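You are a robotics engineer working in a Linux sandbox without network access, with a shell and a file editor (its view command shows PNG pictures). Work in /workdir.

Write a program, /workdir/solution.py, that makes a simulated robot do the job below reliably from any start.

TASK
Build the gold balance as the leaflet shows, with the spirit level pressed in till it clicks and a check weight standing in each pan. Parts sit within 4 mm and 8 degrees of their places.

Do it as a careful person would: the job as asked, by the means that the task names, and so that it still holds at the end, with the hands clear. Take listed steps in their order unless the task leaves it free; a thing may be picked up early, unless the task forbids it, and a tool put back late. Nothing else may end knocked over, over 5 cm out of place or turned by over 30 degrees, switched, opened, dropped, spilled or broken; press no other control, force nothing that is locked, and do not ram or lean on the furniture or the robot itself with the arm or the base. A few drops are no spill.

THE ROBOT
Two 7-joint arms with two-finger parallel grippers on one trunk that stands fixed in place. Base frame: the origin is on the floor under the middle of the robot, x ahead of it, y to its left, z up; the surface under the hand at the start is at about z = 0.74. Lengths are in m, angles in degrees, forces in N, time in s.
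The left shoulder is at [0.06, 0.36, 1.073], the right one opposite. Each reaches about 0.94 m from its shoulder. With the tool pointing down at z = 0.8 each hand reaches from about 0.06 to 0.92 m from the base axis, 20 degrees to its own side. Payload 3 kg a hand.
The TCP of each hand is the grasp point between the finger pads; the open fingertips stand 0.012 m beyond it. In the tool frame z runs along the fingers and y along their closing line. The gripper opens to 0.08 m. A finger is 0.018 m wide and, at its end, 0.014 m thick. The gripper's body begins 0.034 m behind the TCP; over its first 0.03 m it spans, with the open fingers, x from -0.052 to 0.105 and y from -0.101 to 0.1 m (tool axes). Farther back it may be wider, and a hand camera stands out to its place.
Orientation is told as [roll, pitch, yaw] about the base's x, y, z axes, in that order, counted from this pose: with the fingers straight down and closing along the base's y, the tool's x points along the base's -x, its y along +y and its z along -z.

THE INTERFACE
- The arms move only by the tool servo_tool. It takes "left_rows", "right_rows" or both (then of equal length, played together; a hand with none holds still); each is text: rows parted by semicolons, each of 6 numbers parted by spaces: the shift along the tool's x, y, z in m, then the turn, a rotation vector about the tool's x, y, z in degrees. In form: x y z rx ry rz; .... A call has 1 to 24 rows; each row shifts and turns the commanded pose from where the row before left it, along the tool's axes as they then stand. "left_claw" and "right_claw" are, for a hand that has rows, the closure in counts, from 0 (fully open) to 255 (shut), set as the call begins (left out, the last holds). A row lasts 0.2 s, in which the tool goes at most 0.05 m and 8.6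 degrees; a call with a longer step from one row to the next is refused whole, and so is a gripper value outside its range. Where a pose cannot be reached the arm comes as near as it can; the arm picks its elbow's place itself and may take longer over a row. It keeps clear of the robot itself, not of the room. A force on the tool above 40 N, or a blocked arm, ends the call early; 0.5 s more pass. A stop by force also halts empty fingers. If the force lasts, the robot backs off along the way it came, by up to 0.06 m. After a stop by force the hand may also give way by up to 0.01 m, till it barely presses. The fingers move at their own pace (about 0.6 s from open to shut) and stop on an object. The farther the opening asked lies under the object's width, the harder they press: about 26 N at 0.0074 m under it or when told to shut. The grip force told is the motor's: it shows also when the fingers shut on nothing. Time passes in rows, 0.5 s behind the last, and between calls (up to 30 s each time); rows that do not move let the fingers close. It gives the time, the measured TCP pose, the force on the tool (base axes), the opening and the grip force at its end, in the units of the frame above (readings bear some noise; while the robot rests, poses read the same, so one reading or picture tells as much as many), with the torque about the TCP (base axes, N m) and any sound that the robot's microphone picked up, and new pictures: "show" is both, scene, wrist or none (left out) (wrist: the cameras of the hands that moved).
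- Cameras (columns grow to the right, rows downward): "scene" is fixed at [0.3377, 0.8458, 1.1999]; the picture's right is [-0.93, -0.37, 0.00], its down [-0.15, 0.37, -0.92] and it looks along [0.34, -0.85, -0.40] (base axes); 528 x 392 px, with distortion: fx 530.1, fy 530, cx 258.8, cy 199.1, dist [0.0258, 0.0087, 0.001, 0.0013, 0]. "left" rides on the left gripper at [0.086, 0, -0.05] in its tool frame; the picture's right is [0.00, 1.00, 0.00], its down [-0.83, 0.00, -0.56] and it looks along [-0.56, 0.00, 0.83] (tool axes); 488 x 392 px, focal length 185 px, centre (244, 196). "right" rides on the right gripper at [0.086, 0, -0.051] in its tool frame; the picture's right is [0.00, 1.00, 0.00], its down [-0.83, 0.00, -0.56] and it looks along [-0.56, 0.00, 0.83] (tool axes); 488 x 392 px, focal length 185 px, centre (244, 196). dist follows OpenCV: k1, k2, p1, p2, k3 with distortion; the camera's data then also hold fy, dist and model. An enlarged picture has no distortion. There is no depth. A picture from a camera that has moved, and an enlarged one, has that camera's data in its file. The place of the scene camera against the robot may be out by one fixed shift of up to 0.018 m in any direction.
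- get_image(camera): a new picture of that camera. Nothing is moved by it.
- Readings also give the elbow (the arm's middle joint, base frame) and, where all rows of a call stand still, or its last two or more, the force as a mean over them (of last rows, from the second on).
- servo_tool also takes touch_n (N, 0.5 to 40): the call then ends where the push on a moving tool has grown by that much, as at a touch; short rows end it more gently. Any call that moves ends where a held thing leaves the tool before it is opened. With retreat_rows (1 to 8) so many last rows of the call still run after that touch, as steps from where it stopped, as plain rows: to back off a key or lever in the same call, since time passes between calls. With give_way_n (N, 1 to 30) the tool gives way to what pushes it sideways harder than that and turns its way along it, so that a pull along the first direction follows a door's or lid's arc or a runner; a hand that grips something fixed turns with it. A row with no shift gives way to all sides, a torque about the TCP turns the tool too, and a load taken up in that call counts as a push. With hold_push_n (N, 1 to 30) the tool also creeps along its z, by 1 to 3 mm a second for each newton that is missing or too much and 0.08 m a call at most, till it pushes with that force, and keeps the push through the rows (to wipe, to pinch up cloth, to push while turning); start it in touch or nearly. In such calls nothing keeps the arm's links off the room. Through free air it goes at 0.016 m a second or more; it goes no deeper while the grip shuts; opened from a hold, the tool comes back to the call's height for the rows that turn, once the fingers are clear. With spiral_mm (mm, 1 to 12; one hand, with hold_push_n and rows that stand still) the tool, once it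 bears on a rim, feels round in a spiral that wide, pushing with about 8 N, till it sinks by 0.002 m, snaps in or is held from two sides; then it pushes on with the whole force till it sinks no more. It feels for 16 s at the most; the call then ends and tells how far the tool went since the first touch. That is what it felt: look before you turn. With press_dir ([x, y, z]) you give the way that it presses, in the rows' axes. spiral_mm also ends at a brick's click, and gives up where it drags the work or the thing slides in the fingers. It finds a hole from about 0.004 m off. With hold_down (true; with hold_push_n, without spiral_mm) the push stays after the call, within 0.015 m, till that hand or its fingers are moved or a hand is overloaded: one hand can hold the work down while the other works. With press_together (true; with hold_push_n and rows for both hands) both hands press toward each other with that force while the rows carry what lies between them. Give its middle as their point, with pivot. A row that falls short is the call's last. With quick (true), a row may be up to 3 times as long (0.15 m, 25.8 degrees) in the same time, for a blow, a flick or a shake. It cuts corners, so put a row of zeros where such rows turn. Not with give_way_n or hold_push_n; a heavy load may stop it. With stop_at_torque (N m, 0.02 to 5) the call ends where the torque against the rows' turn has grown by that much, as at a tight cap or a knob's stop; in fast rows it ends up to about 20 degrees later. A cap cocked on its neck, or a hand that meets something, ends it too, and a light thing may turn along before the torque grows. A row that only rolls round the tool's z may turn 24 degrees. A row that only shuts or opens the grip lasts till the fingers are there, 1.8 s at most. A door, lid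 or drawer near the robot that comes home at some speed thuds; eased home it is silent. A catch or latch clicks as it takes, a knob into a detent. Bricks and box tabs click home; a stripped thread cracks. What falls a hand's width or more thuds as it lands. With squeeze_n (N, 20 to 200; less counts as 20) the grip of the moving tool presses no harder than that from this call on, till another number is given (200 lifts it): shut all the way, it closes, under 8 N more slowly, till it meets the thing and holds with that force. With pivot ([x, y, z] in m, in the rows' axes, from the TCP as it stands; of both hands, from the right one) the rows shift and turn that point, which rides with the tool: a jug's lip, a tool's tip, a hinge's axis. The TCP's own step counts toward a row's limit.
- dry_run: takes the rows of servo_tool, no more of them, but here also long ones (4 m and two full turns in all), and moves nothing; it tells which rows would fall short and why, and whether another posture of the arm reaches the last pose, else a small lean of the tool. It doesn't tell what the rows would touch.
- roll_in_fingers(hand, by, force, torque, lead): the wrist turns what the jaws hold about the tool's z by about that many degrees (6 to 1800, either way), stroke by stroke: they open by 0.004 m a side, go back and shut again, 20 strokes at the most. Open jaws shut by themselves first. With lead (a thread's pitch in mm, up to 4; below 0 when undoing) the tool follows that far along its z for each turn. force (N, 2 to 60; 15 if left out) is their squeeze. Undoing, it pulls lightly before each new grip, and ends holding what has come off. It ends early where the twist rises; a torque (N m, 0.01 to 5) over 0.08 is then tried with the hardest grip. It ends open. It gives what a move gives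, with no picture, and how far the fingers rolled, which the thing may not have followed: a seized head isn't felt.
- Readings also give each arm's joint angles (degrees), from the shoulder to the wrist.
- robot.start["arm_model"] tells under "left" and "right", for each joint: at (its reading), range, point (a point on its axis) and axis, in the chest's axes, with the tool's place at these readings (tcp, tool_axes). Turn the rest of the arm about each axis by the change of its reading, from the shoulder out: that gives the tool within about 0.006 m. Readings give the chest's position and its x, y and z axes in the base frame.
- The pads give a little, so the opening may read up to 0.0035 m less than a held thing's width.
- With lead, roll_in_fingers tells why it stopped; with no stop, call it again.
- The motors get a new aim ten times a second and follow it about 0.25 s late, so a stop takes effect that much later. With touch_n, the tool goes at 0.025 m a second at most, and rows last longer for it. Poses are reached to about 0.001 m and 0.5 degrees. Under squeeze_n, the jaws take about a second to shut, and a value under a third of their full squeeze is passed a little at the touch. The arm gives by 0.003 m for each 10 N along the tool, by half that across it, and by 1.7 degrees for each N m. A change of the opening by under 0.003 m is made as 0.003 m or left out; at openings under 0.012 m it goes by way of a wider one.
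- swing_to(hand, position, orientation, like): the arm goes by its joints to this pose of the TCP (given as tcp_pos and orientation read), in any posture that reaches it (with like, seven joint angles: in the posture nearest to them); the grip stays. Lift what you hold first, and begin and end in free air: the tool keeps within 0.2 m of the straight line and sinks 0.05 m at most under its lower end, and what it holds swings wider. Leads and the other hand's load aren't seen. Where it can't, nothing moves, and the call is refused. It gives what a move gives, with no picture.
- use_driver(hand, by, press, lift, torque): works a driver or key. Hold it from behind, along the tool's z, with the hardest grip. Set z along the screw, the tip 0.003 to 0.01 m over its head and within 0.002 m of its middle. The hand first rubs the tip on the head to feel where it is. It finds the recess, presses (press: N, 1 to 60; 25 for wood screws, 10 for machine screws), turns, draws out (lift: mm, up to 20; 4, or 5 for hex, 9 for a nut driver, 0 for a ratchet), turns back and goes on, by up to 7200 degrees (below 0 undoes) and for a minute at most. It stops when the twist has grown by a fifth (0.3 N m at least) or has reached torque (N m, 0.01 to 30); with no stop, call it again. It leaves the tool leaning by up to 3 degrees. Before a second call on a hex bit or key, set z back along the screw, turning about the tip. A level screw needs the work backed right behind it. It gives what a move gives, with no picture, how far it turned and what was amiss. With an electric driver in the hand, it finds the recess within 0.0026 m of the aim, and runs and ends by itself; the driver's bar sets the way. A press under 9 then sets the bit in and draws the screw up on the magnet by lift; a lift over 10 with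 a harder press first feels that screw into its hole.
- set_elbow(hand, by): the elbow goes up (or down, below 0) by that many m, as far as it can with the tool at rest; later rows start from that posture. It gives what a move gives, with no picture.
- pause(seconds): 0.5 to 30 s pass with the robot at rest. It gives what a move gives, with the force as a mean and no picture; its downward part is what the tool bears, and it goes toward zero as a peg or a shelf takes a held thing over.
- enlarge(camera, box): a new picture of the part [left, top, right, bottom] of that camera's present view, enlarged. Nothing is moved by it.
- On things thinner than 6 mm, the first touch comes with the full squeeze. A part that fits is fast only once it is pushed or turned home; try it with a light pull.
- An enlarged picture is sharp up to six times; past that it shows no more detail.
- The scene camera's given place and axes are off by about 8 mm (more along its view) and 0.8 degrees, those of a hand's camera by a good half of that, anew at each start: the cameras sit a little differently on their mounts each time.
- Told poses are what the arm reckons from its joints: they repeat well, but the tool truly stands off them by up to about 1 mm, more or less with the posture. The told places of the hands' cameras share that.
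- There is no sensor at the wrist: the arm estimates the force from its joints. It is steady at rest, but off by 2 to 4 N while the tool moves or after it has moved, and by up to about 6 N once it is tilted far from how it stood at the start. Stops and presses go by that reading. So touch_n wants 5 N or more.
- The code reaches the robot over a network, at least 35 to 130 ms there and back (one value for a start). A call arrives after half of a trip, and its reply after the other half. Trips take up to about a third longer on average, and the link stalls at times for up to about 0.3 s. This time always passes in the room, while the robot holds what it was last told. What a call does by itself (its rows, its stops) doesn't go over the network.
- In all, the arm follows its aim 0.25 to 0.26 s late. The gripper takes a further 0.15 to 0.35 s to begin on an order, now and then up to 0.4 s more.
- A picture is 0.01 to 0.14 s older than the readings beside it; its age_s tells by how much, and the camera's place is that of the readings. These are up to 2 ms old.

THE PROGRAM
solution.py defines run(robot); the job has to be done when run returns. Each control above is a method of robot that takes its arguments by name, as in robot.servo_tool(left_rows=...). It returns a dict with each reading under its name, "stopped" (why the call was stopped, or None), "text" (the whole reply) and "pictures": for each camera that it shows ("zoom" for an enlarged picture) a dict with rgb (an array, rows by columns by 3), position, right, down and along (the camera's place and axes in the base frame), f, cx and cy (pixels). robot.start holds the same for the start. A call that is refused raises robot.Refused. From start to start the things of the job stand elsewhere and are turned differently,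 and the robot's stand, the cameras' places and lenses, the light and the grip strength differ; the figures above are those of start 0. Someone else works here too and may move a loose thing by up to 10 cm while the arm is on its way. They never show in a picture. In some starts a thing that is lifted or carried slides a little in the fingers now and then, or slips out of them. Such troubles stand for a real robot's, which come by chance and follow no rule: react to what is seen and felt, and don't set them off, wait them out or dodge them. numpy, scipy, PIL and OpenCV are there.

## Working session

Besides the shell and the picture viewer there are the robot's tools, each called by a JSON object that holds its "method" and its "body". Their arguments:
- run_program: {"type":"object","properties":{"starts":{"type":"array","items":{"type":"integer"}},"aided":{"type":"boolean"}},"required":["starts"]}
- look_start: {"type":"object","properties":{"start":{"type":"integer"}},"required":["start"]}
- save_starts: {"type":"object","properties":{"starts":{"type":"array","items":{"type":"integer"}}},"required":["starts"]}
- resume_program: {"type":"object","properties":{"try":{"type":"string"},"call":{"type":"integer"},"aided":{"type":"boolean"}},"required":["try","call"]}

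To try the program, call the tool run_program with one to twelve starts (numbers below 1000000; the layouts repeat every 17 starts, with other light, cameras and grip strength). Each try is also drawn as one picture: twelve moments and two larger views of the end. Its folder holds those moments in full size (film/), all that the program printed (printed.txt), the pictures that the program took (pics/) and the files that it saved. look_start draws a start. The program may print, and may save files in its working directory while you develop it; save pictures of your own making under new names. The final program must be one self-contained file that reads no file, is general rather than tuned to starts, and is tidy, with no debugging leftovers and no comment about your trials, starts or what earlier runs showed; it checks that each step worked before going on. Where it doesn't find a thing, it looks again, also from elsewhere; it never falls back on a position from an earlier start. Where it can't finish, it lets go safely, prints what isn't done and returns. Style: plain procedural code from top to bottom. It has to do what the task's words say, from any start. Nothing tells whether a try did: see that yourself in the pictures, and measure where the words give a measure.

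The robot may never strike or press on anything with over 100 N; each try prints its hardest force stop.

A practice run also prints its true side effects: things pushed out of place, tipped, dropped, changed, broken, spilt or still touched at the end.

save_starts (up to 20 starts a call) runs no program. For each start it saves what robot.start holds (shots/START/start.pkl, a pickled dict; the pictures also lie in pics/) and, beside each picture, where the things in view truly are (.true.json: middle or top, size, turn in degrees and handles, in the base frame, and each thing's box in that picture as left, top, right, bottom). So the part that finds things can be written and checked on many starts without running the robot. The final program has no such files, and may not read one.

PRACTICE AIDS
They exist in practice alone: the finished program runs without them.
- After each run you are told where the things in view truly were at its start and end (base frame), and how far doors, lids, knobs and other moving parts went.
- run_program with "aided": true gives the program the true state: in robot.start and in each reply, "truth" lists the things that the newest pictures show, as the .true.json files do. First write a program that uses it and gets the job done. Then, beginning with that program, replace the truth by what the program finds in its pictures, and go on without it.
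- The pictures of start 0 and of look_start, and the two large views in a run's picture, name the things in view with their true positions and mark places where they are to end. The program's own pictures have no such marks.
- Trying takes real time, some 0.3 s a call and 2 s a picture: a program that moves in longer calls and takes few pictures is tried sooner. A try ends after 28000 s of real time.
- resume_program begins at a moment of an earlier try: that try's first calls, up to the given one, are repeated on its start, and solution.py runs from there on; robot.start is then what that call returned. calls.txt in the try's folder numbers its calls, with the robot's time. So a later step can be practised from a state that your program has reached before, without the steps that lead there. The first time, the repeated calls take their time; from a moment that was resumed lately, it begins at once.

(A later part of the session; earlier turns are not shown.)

```bash
cd /workdir && ls && ls runs | tail -20 && python dev/near.py 018 2>&1 | head -150
```

```text
dev
pics
runs
shots
solution.py
src
start0
015_start25
015_start27
015_start29
015_start31
016_start35
016_start38
016_start46
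016_start48
017_start37
017_start40
017_start47
017_start55
017_start63
017_start65
018_start54
018_start57
018_start64
018_start72
018_start80
018_start82
== 018_start54
          located@44 right beam beam 0.51 [505.3 -319.0 760.4] err[0.34 -0.05 0.41] tilt 1/0
          located@56 right weight weight 0.52 [510.3 -89.1 764.6] err[0.30 -0.10 0.62] tilt 2/0
          lowered [-0.06 -0.14 2.83] [-4.0 -1.50 -0.90]
          SPIRAL [-0.66 -0.74 1.03] [-0.70 -0.40 -0.40]
left post plan post left STOP [533 116 758] t90 0.70 w18 grip [-4 0 32] lean0 tw86 -> lean0 tw-60 
left post plan post left final 6.8 w18 grip [-7 0 43] lean45 tw-59 -> lean45 tw61 
left coll pregrasp@126 collar 0.09 [-0.31 0.31 -0.04]
left carr lowered [0.10 0.36 2.90] [-1.90 -2.00 -1.60]
right wei inspected index plate 0.40 [2.53 -0.05 0.49]
right wei off seat index plate [2.28 -0.26 0.91] 5.5
right wei off seat left weight [0.94 -1.84 1.30] 0.42
right wei END 1104.6 real 1398.9 cpu 263.1
== 018_start57
          located@44 right carrier carrier 0.54 [779.9 -156.2 746.9] err[0.91 -0.21 -0.10] tilt 80/80
          located@50 left weight weight 0.50 [576.8 37.0 763.5] err[0.76 -0.01 -0.46] tilt 1/0
          located@65 left beam beam 0.55 [547.7 253.0 760.3] err[0.65 -0.04 0.35] tilt 3/0
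          plan carrier right STOP [703 -179 752] t0 7.2 w18 grip [-5 0 46] lean25 tw147 -> lean40 tw75 short5
          lowered [0.12 0.85 4.9] [1.60 7.1 -1.50]
          located@85 right carrier carrier 0.55 [703.6 -177.7 777.6] err[0.63 -0.73 0.65] tilt 0/0
          plan level left STOP [533 80 757] t90 4.8 w15 grip [-15 -1 7] lean15 tw-87 -> lean15 tw30 
          plan level left STOP [534 28 753] t30 5.6 w16 grip [-9 0 10] lean29 tw119 -> lean30 tw80 
          lowered [0.37 -0.24 2.53] [1.50 0.30 -1.10]
left carr plan carrier right STOP [518 -43 752] t80 7.9 w10 grip [-17 -1 39] lean11 tw-28 -> lean11 tw-37 
left carr   call {} | heard: thud / row 6 (right hand): the held thing left the tool
left carr DROPPED 0.00 <[708.1 -145.1 860.7] [-56.0 65.4 66.3]>
left carr inspected index plate 0.36 [2.61 0.27 0.64]
left carr off seat index plate [2.59 -0.09 0.81] 6.3
left carr plan carrier right STOP [518 -43 752] t80 2.46 w18 grip [-5 0 39] lean5 tw65 -> lean5 tw52 
left carr located@172 right carrier carrier 0.51 [522.8 -18.0 755.9] err[0.79 -0.98 -0.09] tilt 79/80
left carr plan carrier right final 7.9 w18 grip [-7 0 45] lean34 tw47 -> lean45 tw66 short6
left carr pregrasp@175 carrier 0.47 [0.11 0.11 0.05]
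left carr lowered [-0.09 0.37 5.9] [2.20 2.10 -0.80]
right car grasped 55.9 58.0 [0.23 -0.13 -0.31]
left pan  grasped 55.9 58.0 [-1.01 -0.13 -0.28]
left weig plan weight left STOP [533 -63 751] t16 6.0 w18 grip [-7 0 17] lean30 tw54 -> lean44 tw-70 
left weig inhand@196 [0.66 0.72 0.66] [-1.45 0.50 2.19 2.25] prior err[-0.74 -0.63 -0.78] tilt 16/16 fit err[-0.08 -0.38 -3.4] tilt 14/16
left weig lowered [-0.20 -0.36 -3.7] [0.10 1.80 0.10]
left weig located@197 left weight weight 0.49 [532.7 -66.3 763.7] err[0.68 -0.28 -0.33] tilt 2/0
right wei inspected index plate 0.35 [2.62 0.14 0.73]
right wei off seat index plate [2.64 -0.17 0.90] 5.7
right wei END 1373.8 real 1831.7 cpu 332.5
== 018_start64
          located@50 right weight weight 0.54 [465.5 -148.1 763.7] err[0.54 -0.10 -0.27] tilt 2/0
          located@56 left beam beam 0.54 [468.5 56.6 759.9] err[0.46 -0.41 -0.10] tilt 1/0
pointer   plan carrier right STOP [484 -63 752] t80 1.64 w18 grip [-4 0 40] lean4 tw143 -> lean0 tw52 
pointer   plan carrier right final 9.4 w18 grip [-6 0 47] lean45 tw51 -> lean35 tw99 short6
pointer   lowered [0.82 0.30 6.0] [1.40 0.10 1.30]
pointer   off seat left carrier [2.20 0.48 -1.01] 0.64
left carr plan carrier right final 7.0 w18 grip [-6 0 45] lean44 tw-58 -> lean35 tw69 short6
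left carr lowered [-0.25 -0.13 5.9] [0.10 0.30 1.10]
left pan  grasped 55.1 58.0 [-1.00 -0.55 -0.01]
right wei END 1028.7 real 1331.1 cpu 233.7
== 018_start72
          located@47 right weight weight 0.44 [546.2 -182.2 762.7] err[1.16 -0.18 -1.32] tilt 0/0
          located@50 right weight weight 0.48 [513.7 -101.6 763.7] err[0.68 -0.57 -0.29] tilt 0/0
          found@107 wei7(645,-50,t127)
          located@107 right weight carrier 0.22 [640.4 -53.3 783.6] err[-91.6 134.7 27.6] tilt 69/80
          found@134 wei6(655,122,t102)
          located@134 left weight weight 0.21 [654.7 121.4 786.0] err[141.7 222.4 22.0] tilt 98/0
left post lowered [0.35 0.02 11.9] [-0.50 -1.20 -1.40]
left post SPIRAL [-1.55 -0.58 0.36] [-0.80 -0.20 1.20]
pointer   plan carrier right STOP [534 -19 752] t80 2.68 w7 grip [-8 0 18] lean0 tw-43 -> lean0 tw56 
pointer   plan carrier left final 10.0 w18 grip [-7 0 45] lean35 tw-48 -> lean45 tw19 short6
pointer   lowered [-0.31 -0.11 6.0] [0.60 -1.50 1.20]
left carr plan carrier right STOP [534 -19 752] t80 9.0 w10 grip [-17 2 39] lean14 tw-16 -> lean14 tw-34 
left carr plan carrier left final 8.2 w18 grip [-7 0 45] lean30 tw-48 -> lean50 tw78 short6
left carr lowered [0.14 -0.25 6.4] [0.80 -1.40 0.60]
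left pan  grasped 55.7 58.0 [-1.13 0.52 -0.97]
right pan located@215 right weight weight 0.47 [513.7 -101.3 763.2] err[0.69 -0.25 -0.81] tilt 0/0
left weig inhand@224 [0.76 0.70 0.64] [-0.32 0.31 -0.47 0.29] prior err[1.74 -1.67 -1.99] tilt 0/0 fit err[2.16 -1.51 -1.52] tilt 1/0
right wei END 1233.2 real 1608.5 cpu 288.3
== 018_start80
          located@44 right weight weight 0.51 [577.5 -275.0 762.8] err[-0.47 -0.04 -1.20] tilt 1/0
          located@50 right weight weight 0.51 [603.5 -203.9 762.6] err[-0.45 0.11 -1.44] tilt 0/0
          located@53 right beam beam 0.54 [564.1 -56.9 764.2] err[-0.89 0.14 0.18] tilt 6/7
          plan carrier right STOP [585 50 765] t100 7.2 w7 grip [-11 0 15] lean10 tw20 -> lean24 tw102 
          located@85 right carrier carrier 0.51 [570.0 64.4 756.2] err[-0.99 -0.58 0.17] tilt 79/79
pillar    lowered [0.33 -0.15 10.8] [-0.10 0.40 -2.00]
pillar    SPIRAL [-1.37 -0.15 0.39] [-0.30 0.00 -1.90]
pointer   plan carrier right final 7.2 w18 grip [-6 0 45] lean49 tw93 -> lean30 tw-32 short5
pointer   lowered [0.82 0.24 5.2] [0.10 0.80 0.20]
left carr lowered [-0.23 -0.17 5.6] [-0.40 0.60 0.00]
left pan  grasped 55.5 58.0 [-0.19 -0.15 -0.12]
right wei END 1134.5 real 1429.6 cpu 246.0
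== 018_start82
          located@56 right weight weight 0.52 [557.8 -133.4 763.8] err[-0.23 0.58 -0.16] tilt 1/0
          plan weight right STOP [568 -87 749] t0 1.18 w18 grip [0 0 25] lean6 tw8 -> lean5 tw39 
left post plan post left STOP [583 51 758] t90 1.87 w18 grip [-6 0 31] lean10 tw14 -> lean10 tw-57 
left post plan post left final 11.3 w18 grip [-10 0 48] lean35 tw-56 -> lean55 tw39 
left coll lowered [0.20 -0.23 5.4] [-0.10 0.60 -1.90]
left coll SPIRAL [1.10 0.57 -1.82] [-0.50 -0.10 6.7]
pointer   plan carrier right STOP [630 -90 752] t80 5.2 w18 grip [-9 0 41] lean1 tw165 -> lean10 tw106 
pointer   plan carrier right final 8.9 w18 grip [-6 0 45] lean49 tw106 -> lean30 tw-29 short5
pointer   lowered [0.35 -0.02 5.3] [-0.80 0.70 -1.30]
left carr plan carrier right final 10.7 w18 grip [-4 0 44] lean8 tw140 -> lean55 tw7 short6
left carr   call {'touch_n': 8} | right hand out of reach, approached as far as the arm can: row 1 (row 1: joint 6 at its end (1 is at the shoulder); short by 0.004 m and 0.0 degrees)
left carr   call {'touch_n': 6} | right hand out of reach, approached as far as the arm can: row 2 (row 2: joint 6 at its end (1 is at the shoulder); short by 0.026 m and 0.0 degrees)
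left carr lowered [1.29 -0.08 33.8] [-0.90 0.00 -2.30]
left carr   call {'hold_push_n': 9, 'spiral_mm': 4} | right hand out of reach, approached as far as the arm can: row 2 (row 2: joint 6 at its end (1 is at the shoulder); short by 0.0 m and 0.0 degrees
left carr SPIRAL [1.59 -0.18 29.9] [-0.90 -0.90 -1.90]
left carr   call {'touch_n': 8} | right hand out of reach, approached as far as the arm can: row 1 (row 1: joint 6 at its end (1 is at the shoulder); short by 0.007 m and 0.0 degrees)
left carr   call {'touch_n': 6} | right hand out of reach, approached as far as the arm can: row 1 (row 1: joint 6 at its end (1 is at the shoulder); short by 0.005 m and 0.0 degrees)
left carr lowered [0.39 -0.25 40.1] [-0.80 0.70 -2.30]
left carr   call {'hold_push_n': 9, 'spiral_mm': 4} | right hand out of reach, approached as far as the arm can: row 2 (row 2: joint 6 at its end (1 is at the shoulder); short by 0.0 m and 0.0 degrees
left carr SPIRAL [0.69 -0.05 36.0] [-0.50 -1.90 -3.1]
left carr   call {} | right hand out of reach, approached as far as the arm can: row 3 (row 3: joint 6 at its end (1 is at the shoulder); short by 0.004 m and 0.0 degrees)
left carr   call {'touch_n': 8} | right hand out of reach, approached as far as the arm can: row 1 (row 1: joint 6 at its end (1 is at the shoulder); short by 0.004 m and 0.0 degrees)
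left carr   call {'touch_n': 6} | right hand out of reach, approached as far as the arm can: row 2 (row 2: joint 6 at its end (1 is at the shoulder); short by 0.026 m and 0.0 degrees)
left carr lowered [1.84 0.17 33.5] [0.00 -0.10 -3.1]
left carr   call {'hold_push_n': 9, 'spiral_mm': 4} | right hand out of reach, approached as far as the arm can: row 2 (row 2: joint 6 at its end (1 is at the shoulder); short by 0.0 m and 0.0 degrees
left carr SPIRAL [1.44 -0.33 29.3] [-1.80 0.10 -3.0]
left carr TAKING BACK
left carr plan carrier right final 8.0 w18 grip [-4 0 45] lean13 tw141 -> lean50 tw75 short5
left carr lowered [0.12 0.36 5.3] [0.30 -0.30 -1.60]
left pan  grasped 55.2 58.0 [-0.24 -0.07 -0.45]
right wei inspected index plate 0.46 [-1.64 -0.42 -0.09]
right wei END 1291.2 real 1721.6 cpu 288.0
```

```bash
cd /workdir && wc -l src/* && cat src/00_head.py src/50_move.py
```

```text
    39 src/00_head.py
   111 src/10_geometry.py
   171 src/20_shapes.py
   117 src/25_kit.py
    69 src/30_fit.py
   394 src/35_search.py
    64 src/40_calib.py
   270 src/50_move.py
   423 src/60_plan.py
   457 src/70_work.py
  2115 total
"""Builds the gold balance: finds the parts with the hand cameras and sets them in, step by step."""
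import collections
import functools
import itertools

import cv2
import numpy as np
from numpy.linalg import inv, norm
from scipy import ndimage
from scipy.optimize import least_squares, linear_sum_assignment
from scipy.spatial.transform import Rotation

MM = 0.001
UP = np.array([0.0, 0.0, 1.0])
HANDS = ('left', 'right')
SIDE = dict(left=1, right=-1)
SHOULDER = {hand: np.array([0.06, 0.36 * SIDE[hand], 1.073]) for hand in HANDS}
UPPER_ARM, FOREARM, WRIST_OFFSET, FLANGE_LENGTH = 0.3265, 0.3925, 0.088, 0.207
FOREARM_KINK = np.radians(12.1)
PARKED_POSTURE = [0, -35, 0, 145, 0, 70, 0]  # joint angles with the elbow up, away from the walls
TABLE_ABOUT = 0.74
WORK_AREA = (-0.28, 0.25, -0.54, 0.53)  # where parts are searched for, from the marble's middle: x from, to, y from, to
MAP_CORNER, MAP_SIZE = np.array([0.1, -0.8]), (1200, 1600)  # height maps, in cells of 1 mm
BLURS = (2.5, 1.2)  # pixels, for a coarse and a fine search

READINGS = {}  # the robot's newest readings
HEARD = []  # the sounds that the robot has picked up
AIM = {}  # the pose that each hand was last sent to
LENS = {}  # each hand camera's told mount on the tool, focal length and centre
MOUNT_FIX = {hand: np.eye(4) for hand in HANDS}  # each camera's true pose against the told one
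ARM_FIX = {hand: np.zeros(3) for hand in HANDS}  # the shift that makes both arms agree on where the base is
FIXTURES = {}  # the poses of the base, the board and the leaflet
LOOSE = []  # the parts that are not yet set in, each a dict with its kind and pose
SEATED = {}  # the parts that are, by the name of their seat
MISSED = []  # tool poses at which taking or leaving a part failed
SURVEY_NUMBERS = itertools.count()
UNSEEN = []  # the kinds that were still missing when the table was last searched


# ---------------------------------------------------------------- where a hand can be

def things(*but):
    """All that stands on the table, as (kind, pose), but for some parts."""
    parts = [part for part in LOOSE + list(SEATED.values()) if not any(part is other for other in but)]
    return list(FIXTURES.items()) + [(part['kind'], part['pose']) for part in parts]


def seat_pose(name):
    """Where a step's part belongs, going by where the part under it is or will be."""
    parent, place = SEATS[name][1:3]
    under = FIXTURES['base'] if parent == 'base' else SEATED[parent]['pose'] if parent in SEATED else seat_pose(parent)
    return pose(apply(under, np.array(place) * MM), FIXTURES['base'][:3, :3])


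def skyline(load=None):
    """The heights to keep above on the way: any part that is still loose might stand anywhere."""
    kinds = [SEATS[name][0] for name in SEATS if name not in SEATED]
    tallest = max((SHAPES[kind]['size'][2] for kind in kinds), default=0)
    return np.maximum(widened(height_map(things(load)), 14), table_height() + tallest + 7 * MM)


def tool_pose(hand):
    angles = Rotation.from_euler('xyz', READINGS[hand + '_orientation'], degrees=True)
    return pose(READINGS[hand + '_tcp_pos'] + ARM_FIX[hand], angles.as_matrix()) @ DOWN


def bearing(hand, positions):
    """The direction in which positions lie from the shoulder, in degrees."""
    ahead, left, _ = np.moveaxis(positions - SHOULDER[hand], -1, 0)
    return np.degrees(np.arctan2(left, ahead))


def attitudes(hand, tools):
    """How tools lean from straight down (rotation vectors) and are twisted from the arm's bearing, in degrees."""
    pointing = tools[:, :3, 2]
    leans = unit(np.cross(-UP, pointing)) * np.degrees(np.arccos(np.clip(-pointing[:, 2:], -1, 1)))
    closing = Rotation.from_rotvec(-leans, degrees=True).apply(tools[:, :3, 1])
    twists = np.degrees(np.arctan2(-closing[:, 0], closing[:, 1])) - bearing(hand, tools[:, :3, 3])
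    return leans, (twists + 135) % 360 - 135


def stances(hand, positions, leans, twists):
    """Tool poses from their positions and attitudes."""
    yaws = Rotation.from_rotvec(np.outer(twists + bearing(hand, positions), UP), degrees=True)
    tools = np.tile(np.eye(4), (len(positions), 1, 1))
    tools[:, :3, :3] = (Rotation.from_rotvec(leans, degrees=True) * yaws).as_matrix() @ DOWN[:3, :3]
    tools[:, :3, 3] = positions
    return tools


def wrist_states(hand, tools):
    """For an arm with its elbow up: its reach to spare, and how far its wrist is bent down and twisted, in degrees."""
    pointing = tools[:, :3, 2]
    forearm = flange = tools[:, :3, 3] - FLANGE_LENGTH * pointing - SHOULDER[hand]
    for _ in range(3):
        radial = unit(forearm - (forearm * pointing).sum(1, keepdims=True) * pointing)
        wrist = flange - WRIST_OFFSET * radial
        reach, ahead = norm(wrist, axis=1, keepdims=True), unit(wrist * [1, 1, 0])
        sag = np.arccos(np.clip((reach ** 2 + FOREARM ** 2 - UPPER_ARM ** 2) / (2 * FOREARM * reach), -1, 1))
        slope = np.arcsin(wrist[:, 2:] / reach) - sag - FOREARM_KINK
        forearm = ahead * np.cos(slope) + UP * np.sin(slope)
    along = (flange * pointing).sum(1)
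    spare = UPPER_ARM + FOREARM - np.hypot(along, norm(flange - along[:, None] * pointing, axis=1) - WRIST_OFFSET)
    bend = np.degrees(np.arctan2(-pointing[:, 2], (pointing * ahead).sum(1)) + slope[:, 0])
    x, y, _ = np.einsum('ni,nij->jn', radial, tools[:, :3, :3])
    return spare, bend, np.degrees(np.arctan2(-y, -x))


def strain(hand, tools, most_lean=55):
    """What it costs the arm to take the poses: infinite beyond its reach or its wrist's range, or near the wall."""
    leans, twists = attitudes(hand, tools)
    spare, bend, wrist_twists = wrist_states(hand, tools)
    off_middle = abs(twists + (wrist_twists - twists + 180) % 360 - 180 - 45)
    aside = abs(tools[:, 1, 3] - FLANGE_LENGTH * tools[:, 1, 2] - FIXTURES['base'][1, 3])
    cost = (norm(leans, axis=1) / 30) ** 2 + 0.3 * abs(twists) / 90 + 2 * ramp(spare, 0.05, 0.004) ** 2
    cost += 4 * ramp(off_middle, 120, 175) + 1.5 * ramp(bend, 20, 0)
    possible = (spare > 0.004) & (abs(twists - 45) < 155) & (norm(leans, axis=1) < most_lean) & (aside < 0.49)
    return np.where(possible, cost, np.inf)


def widened(heights, mm):
    return cv2.dilate(heights, cv2.getStructuringElement(cv2.MORPH_ELLIPSE, (2 * mm + 1, 2 * mm + 1)))


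def finger_poses(opening):
    return [side @ pose((0, opening / 2, 0)) for side in (UPRIGHT, turn('z', 180))]


def finger_skin(opening):
    return np.vstack([apply(finger, SHAPES['finger']['skin']) for finger in finger_poses(opening)])


# ---------------------------------------------------------------- moving

def between(hand, start, end, step=0.04, degrees=7.5):
    """Poses on the straight way to the end, twisting the way that the wrist's range allows."""
    positions = np.array([start[:3, 3], end[:3, 3]])
    leans, twists = attitudes(hand, np.array([start, end]))
    ends = np.c_[positions, leans, twists + bearing(hand, positions)]
    change = ends[1] - ends[0]
    count = int(max(norm(change[:3]) / step, (norm(change[3:6]) + abs(change[6])) / degrees)) + 1
    values = np.linspace(ends[0], ends[1], count + 1)[1:]
    return list(stances(hand, values[:, :3], values[:, 3:6], values[:, 6] - bearing(hand, values[:, :3])))


def rows_along(poses):
    steps = [inv(start) @ end for start, end in zip(poses, poses[1:])]
    rows = [[*step[:3, 3], *np.degrees(rotation_vector(step))] for step in steps]
    return ';'.join(' '.join(f'{value:.6f}' for value in row) for row in rows)


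def call(robot, control, **arguments):
    """Works a control and keeps its readings; a refusal counts as a stop."""
    try:
        READINGS.update(control(**arguments))
        HEARD.extend(line for line in READINGS['text'].splitlines() if line.startswith('heard'))
    except robot.Refused as refusal:
        READINGS.update(stopped=str(refusal), text=str(refusal))


def raise_elbow(robot, hand):
    """Brings the elbow back up if it has swung out to the side."""
    if abs(READINGS[hand + '_joint angles'][2]) > 28:
        call(robot, robot.set_elbow, hand=hand, by=0.3)
        dev_note('ELBOW', hand, READINGS[hand + '_joint angles'])  #dev


def move(robot, routes, settle=0, opening=None, **options):
    """Takes each hand along its route, a list of poses, then rests for some rows. Gives why it stopped, or None."""
    paths = {hand: [AIM[hand]] for hand in routes}
    for hand, route in routes.items():
        for goal in route:
            paths[hand] += between(hand, paths[hand][-1], goal)
        if opening is not None:
            options[hand + '_claw'] = int(np.clip(round(255 * (1 - opening / 0.08)), 0, 255))
    length = max(map(len, paths.values())) + settle
    for first in range(0, length - 1, 24):
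        rows = {hand + '_rows': rows_along((path + path[-1:] * length)[:length][first:first + 25])
                for hand, path in paths.items()}
        call(robot, robot.servo_tool, **rows, **options)
        dev_call(rows, options)  #dev
        if READINGS['stopped']:
            break
    for hand, path in paths.items():
        miss = six_of(inv(path[-1]) @ tool_pose(hand))
        astray = READINGS['stopped'] or 'hold_push_n' in options or norm(miss[:3]) > 4 * MM or norm(miss[3:]) > 0.03
        AIM[hand] = path[-1] @ nudge(miss * (1 if astray else 0.25 if settle else 0))
    return READINGS['stopped']


def riders(opening, load=None, hold=None):
    """Points all over a hand and the part that it holds, in the tool's frame."""
    points = np.r_[SHAPES['hand']['skin'], finger_skin(opening)]
    return points if load is None else np.r_[points, apply(hold, SHAPES[load['kind']]['skin'])]


def route_to(hand, start, goal, points, heights):
    """A way up, across and down, no higher than the points that ride with the tool need to clear the heights."""
    tools = np.array([start] + between(hand, start, goal, 0.01, 4))
    height = (tools[:, 2, 3] + sunk_by(tools, points, heights)).max() + 16 * MM
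    return [raised(tool, max(0, height - tool[2, 3])) for tool in (start, goal)] + [goal]


def park(robot, hand):
    """Takes a hand up and back to its own side, unless it is there."""
    goal = pose((0.43, 0.03 + 0.4 * SIDE[hand], table_height() + 0.36)) @ DOWN
    if abs(AIM[hand] - goal).max() > 0.03:
        raise_elbow(robot, hand)
        move(robot, {hand: [raised(AIM[hand], max(0, table_height() + 0.27 - AIM[hand][2, 3]))]})
        position = (goal[:3, 3] - ARM_FIX[hand]).tolist()
        call(robot, robot.swing_to, hand=hand, position=position, orientation=[0, 0, 0], like=PARKED_POSTURE)
        dev_call({hand + '_rows': 0}, {'swing': hand})  #dev
        AIM[hand] = tool_pose(hand)
        if abs(AIM[hand] - goal).max() > 0.03:
            move(robot, {hand: [goal]})


def make_way_for(robot, hand):
    park(robot, HANDS[1 - HANDS.index(hand)])
    raise_elbow(robot, hand)


def in_reach(robot, hand, route):
    """Whether the arm can go from where it is through these poses."""
    make_way_for(robot, hand)
    path = [AIM[hand]]
    for goal in route:
        path += between(hand, path[-1], goal, 0.3, 60)
    try:
        return 'fall short' not in robot.dry_run(**{hand + '_rows': rows_along(path[:25])})['text']
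    except robot.Refused:
        return False


def travel(robot, hand, goal, load=None, hold=None, settle=3, opening=None):
    """Takes a hand to a pose, with the other hand out of the way. Gives whether it got there."""
    make_way_for(robot, hand)
    route = route_to(hand, AIM[hand], goal, riders(READINGS[hand + '_grip_width'], load, hold), skyline(load))
    stopped = move(robot, {hand: route}, settle, opening)
    miss = six_of(inv(goal) @ tool_pose(hand))
    return not stopped and norm(miss[:3]) < 5 * MM and np.degrees(norm(miss[3:])) < 2.5


# ---------------------------------------------------------------- looking

def enlarged(robot, hand, centre, half):
    """A view of the part of the hand camera's picture about a pixel, half being half its width."""
    size = np.array(LENS[hand]['rgb'].shape[1::-1])
    half = np.clip(half, size[0] / 12 + 1, size[0] / 2) * size / size[0]
    centre = np.clip(centre, half, size - half)
    reply = robot.enlarge(camera=hand, box=[int(round(edge)) for edge in (*(centre - half), *(centre + half))])
    fingers = [('finger', tool_pose(hand) @ finger) for finger in finger_poses(READINGS[hand + '_grip_width'])]
    return dev_view(make_view(hand, reply['pictures']['zoom']) | {'own hand': fingers}, reply)  #dev
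    return make_view(hand, reply['pictures']['zoom']) | {'own hand': fingers}


def view_of(robot, hand, point, span):
    """A view from where the hand is, that shows about that far to each side of a point."""
    camera = tool_pose(hand) @ LENS[hand]['mount'] @ MOUNT_FIX[hand]
    half = LENS[hand]['f'] * span / apply(inv(camera), point)[2]
    return enlarged(robot, hand, project(LENS[hand], point, camera), half)


def viewpoint(hand, point, twist, heights, lean=0, roll=0):
    """A free pose with about that attitude from which the hand looks at a point, and its cost."""
    choices = np.array(list(itertools.product((0, 8, 16, 24, 32), (-40, -20, 0, 20, 40))))
    ahead = unit((point - SHOULDER[hand]) * [1, 1, 0])
    leans = (lean + choices[:, :1]) * np.cross(ahead, UP) + roll * ahead
    tools = stances(hand, np.tile(point, (len(choices), 1)), leans, twist + choices[:, 1]) @ pose((0, 0, -85 * MM))
    lifts = np.maximum(sunk_by(tools, riders(0.08), heights) + 16 * MM, 0)
    tools = raised(tools, lifts)
    costs = strain(hand, tools) + lifts / 0.04 + (choices[:, 1] / 25) ** 2
    return tools[costs.argmin()], costs.min()


def look_at(robot, kind, where, twists, hand=None):
    """Close views of a part from several sides, by the hand that has the best view unless one is named."""
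    point, heights = apply(where, SHAPES[kind]['middle']), skyline()
    stands = {hand: [viewpoint(hand, point, twist, heights) for twist in twists] for hand in HANDS}
    hand = hand or min(HANDS, key=lambda hand: sum(min(cost, 99) for _, cost in stands[hand]) - SIDE[hand] * point[1])
    if attitudes(hand, AIM[hand][None])[1][0] > np.mean(twists):
        stands[hand].reverse()
    views = []
    for tool, cost in stands[hand]:
        if np.isfinite(cost):
            travel(robot, hand, tool, opening=0.08)
            views.append(view_of(robot, hand, point, max(48 * MM, 0.55 * max(SHAPES[kind]['size']) + 20 * MM)))
    return views


def survey(robot, opening=0.08):
    """Wide views of the whole table, by both hands at once; each time from other places."""
    for hand in HANDS:
        park(robot, hand)
    number = next(SURVEY_NUMBERS)
    back, aside = 0.035 * abs(np.sin(2.4 * number)), 0.035 * np.sin(1.7 * number)
    depth, middle = FIXTURES['board'][:2, 3] if FIXTURES else (0.7, 0)
    views = []
    for row, (ahead, lean) in enumerate([(depth - 0.2, 0), (depth - 0.055, 0), (min(depth + 0.09, 0.79), 10)]):
        for step in range(4)[::-1 if row % 2 else 1]:
            offsets = np.clip(np.array([0.405, -0.06]) - 0.115 * step + aside, -0.405, 0.405)
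            tools = [pose((ahead - back, middle + y, table_height() + 0.26)) @ turn('y', -lean) @ DOWN for y in offsets]
            move(robot, {hand: [tool] for hand, tool in zip(HANDS, tools)}, 3, opening)
            views += [enlarged(robot, hand, LENS[hand]['centre'] * [1, 0.6], 122) for hand in HANDS]
        for hand in HANDS:
            raise_elbow(robot, hand)
    return views
```

```bash
cd /workdir && grep -n -i "force\b\|stopped\|above" runs/018_start54/calls.txt | head; grep -n "call {" runs/018_start54/log.txt | cut -c1-220 | head -40; cat dev/near.py
```

```text
27:  call {'touch_n': 6} | row 3 (right hand): touch
29:  call {'hold_push_n': 9, 'spiral_mm': 4} | the right tool went since the first touch: [-0.0009, -0.0007, -0.0021] / row 2 (right hand): the force on the tool passed its limit at 40 N (the readings are from after the 
34:  call {'touch_n': 20} | heard: snap / row 1 (right hand): touch
53:  call {'touch_n': 6} | row 3 (left hand): touch
62:  call {'touch_n': 6} | row 3 (left hand): touch
70:  call {'touch_n': 6} | row 3 (left hand): touch
81:  call {'touch_n': 6} | row 3 (right hand): touch
91:  call {'touch_n': 6} | row 3 (right hand): touch
101:  call {'touch_n': 6} | row 3 (left hand): touch
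115:  call {'touch_n': 6} | row 3 (left hand): touch
125:  call {'touch_n': 6} | row 3 (left hand): touch
153:  call {'touch_n': 6} | row 3 (right hand): touch
163:  call {'touch_n': 6} | row 3 (right hand): touch
173:  call {'touch_n': 6} | row 3 (left hand): touch
183:  call {'touch_n': 6} | row 3 (right hand): touch
import sys,re,glob,numpy as np
for f in sorted(sum((glob.glob(f'/workdir/runs/{a}*/log.txt') for a in sys.argv[1:]),[])):
    print('==',f.split('/')[-2]); step=''
    for l in open(f).read().split('\n'):
        w=l.split(); show=False
        if not w: continue
        if l.startswith('STEP'): step=' '.join(w[1:-1]); continue
        errs=[np.array(list(map(float,m.split()))) for m in re.findall(r'err\[([^\]]*)\]',l)]
        if l.startswith('located'): show=float(w[4])<0.56 or w[2]!=w[3] or (errs and np.linalg.norm(errs[0])>2.2)
        elif l.startswith('pregrasp'): show=float(w[2])<0.5
        elif l.startswith('parent'): show=float(w[2])<0.45
        elif l.startswith('inhand'):
            v=np.array(list(map(float,re.findall(r'\[([^\]]*)\]',l)[1].split()))); show=np.linalg.norm(v[:3])>2 or abs(v[3])>4 or (errs and np.linalg.norm(errs[-1][:2])>2.2)
        elif l.startswith('lowered'):
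            v=np.array(list(map(float,re.findall(r'\[([^\]]*)\]',l)[0].split()))); show=abs(v[2])>2.2 or np.linalg.norm(v[:2])>2
        elif l.startswith('grasped'): show=abs(float(w[1])-float(w[2]))>2
        elif l.startswith('plan'): show='STOP' in l or float(w[4])>6.5
        elif l.startswith('off seat'):
            v=np.array(list(map(float,re.findall(r'\[([^\]]*)\]',l)[0].split()))); show=abs(v[2])>1.8 or np.linalg.norm(v[:2])>2 or float(w[-1])>5
        elif l.startswith('  call'): show='touch' not in l.split('|')[1] or "'touch_n': 8" in l
        elif l.startswith('inspected'): show=float(l.split('[')[0].split()[-1])<0.5
        elif w[0] in('posture','ELBOW','calib') or l.startswith('found@38'): show=False
        else: show=True
        if show: print(step[:9].ljust(9),l[:int(190)])
```

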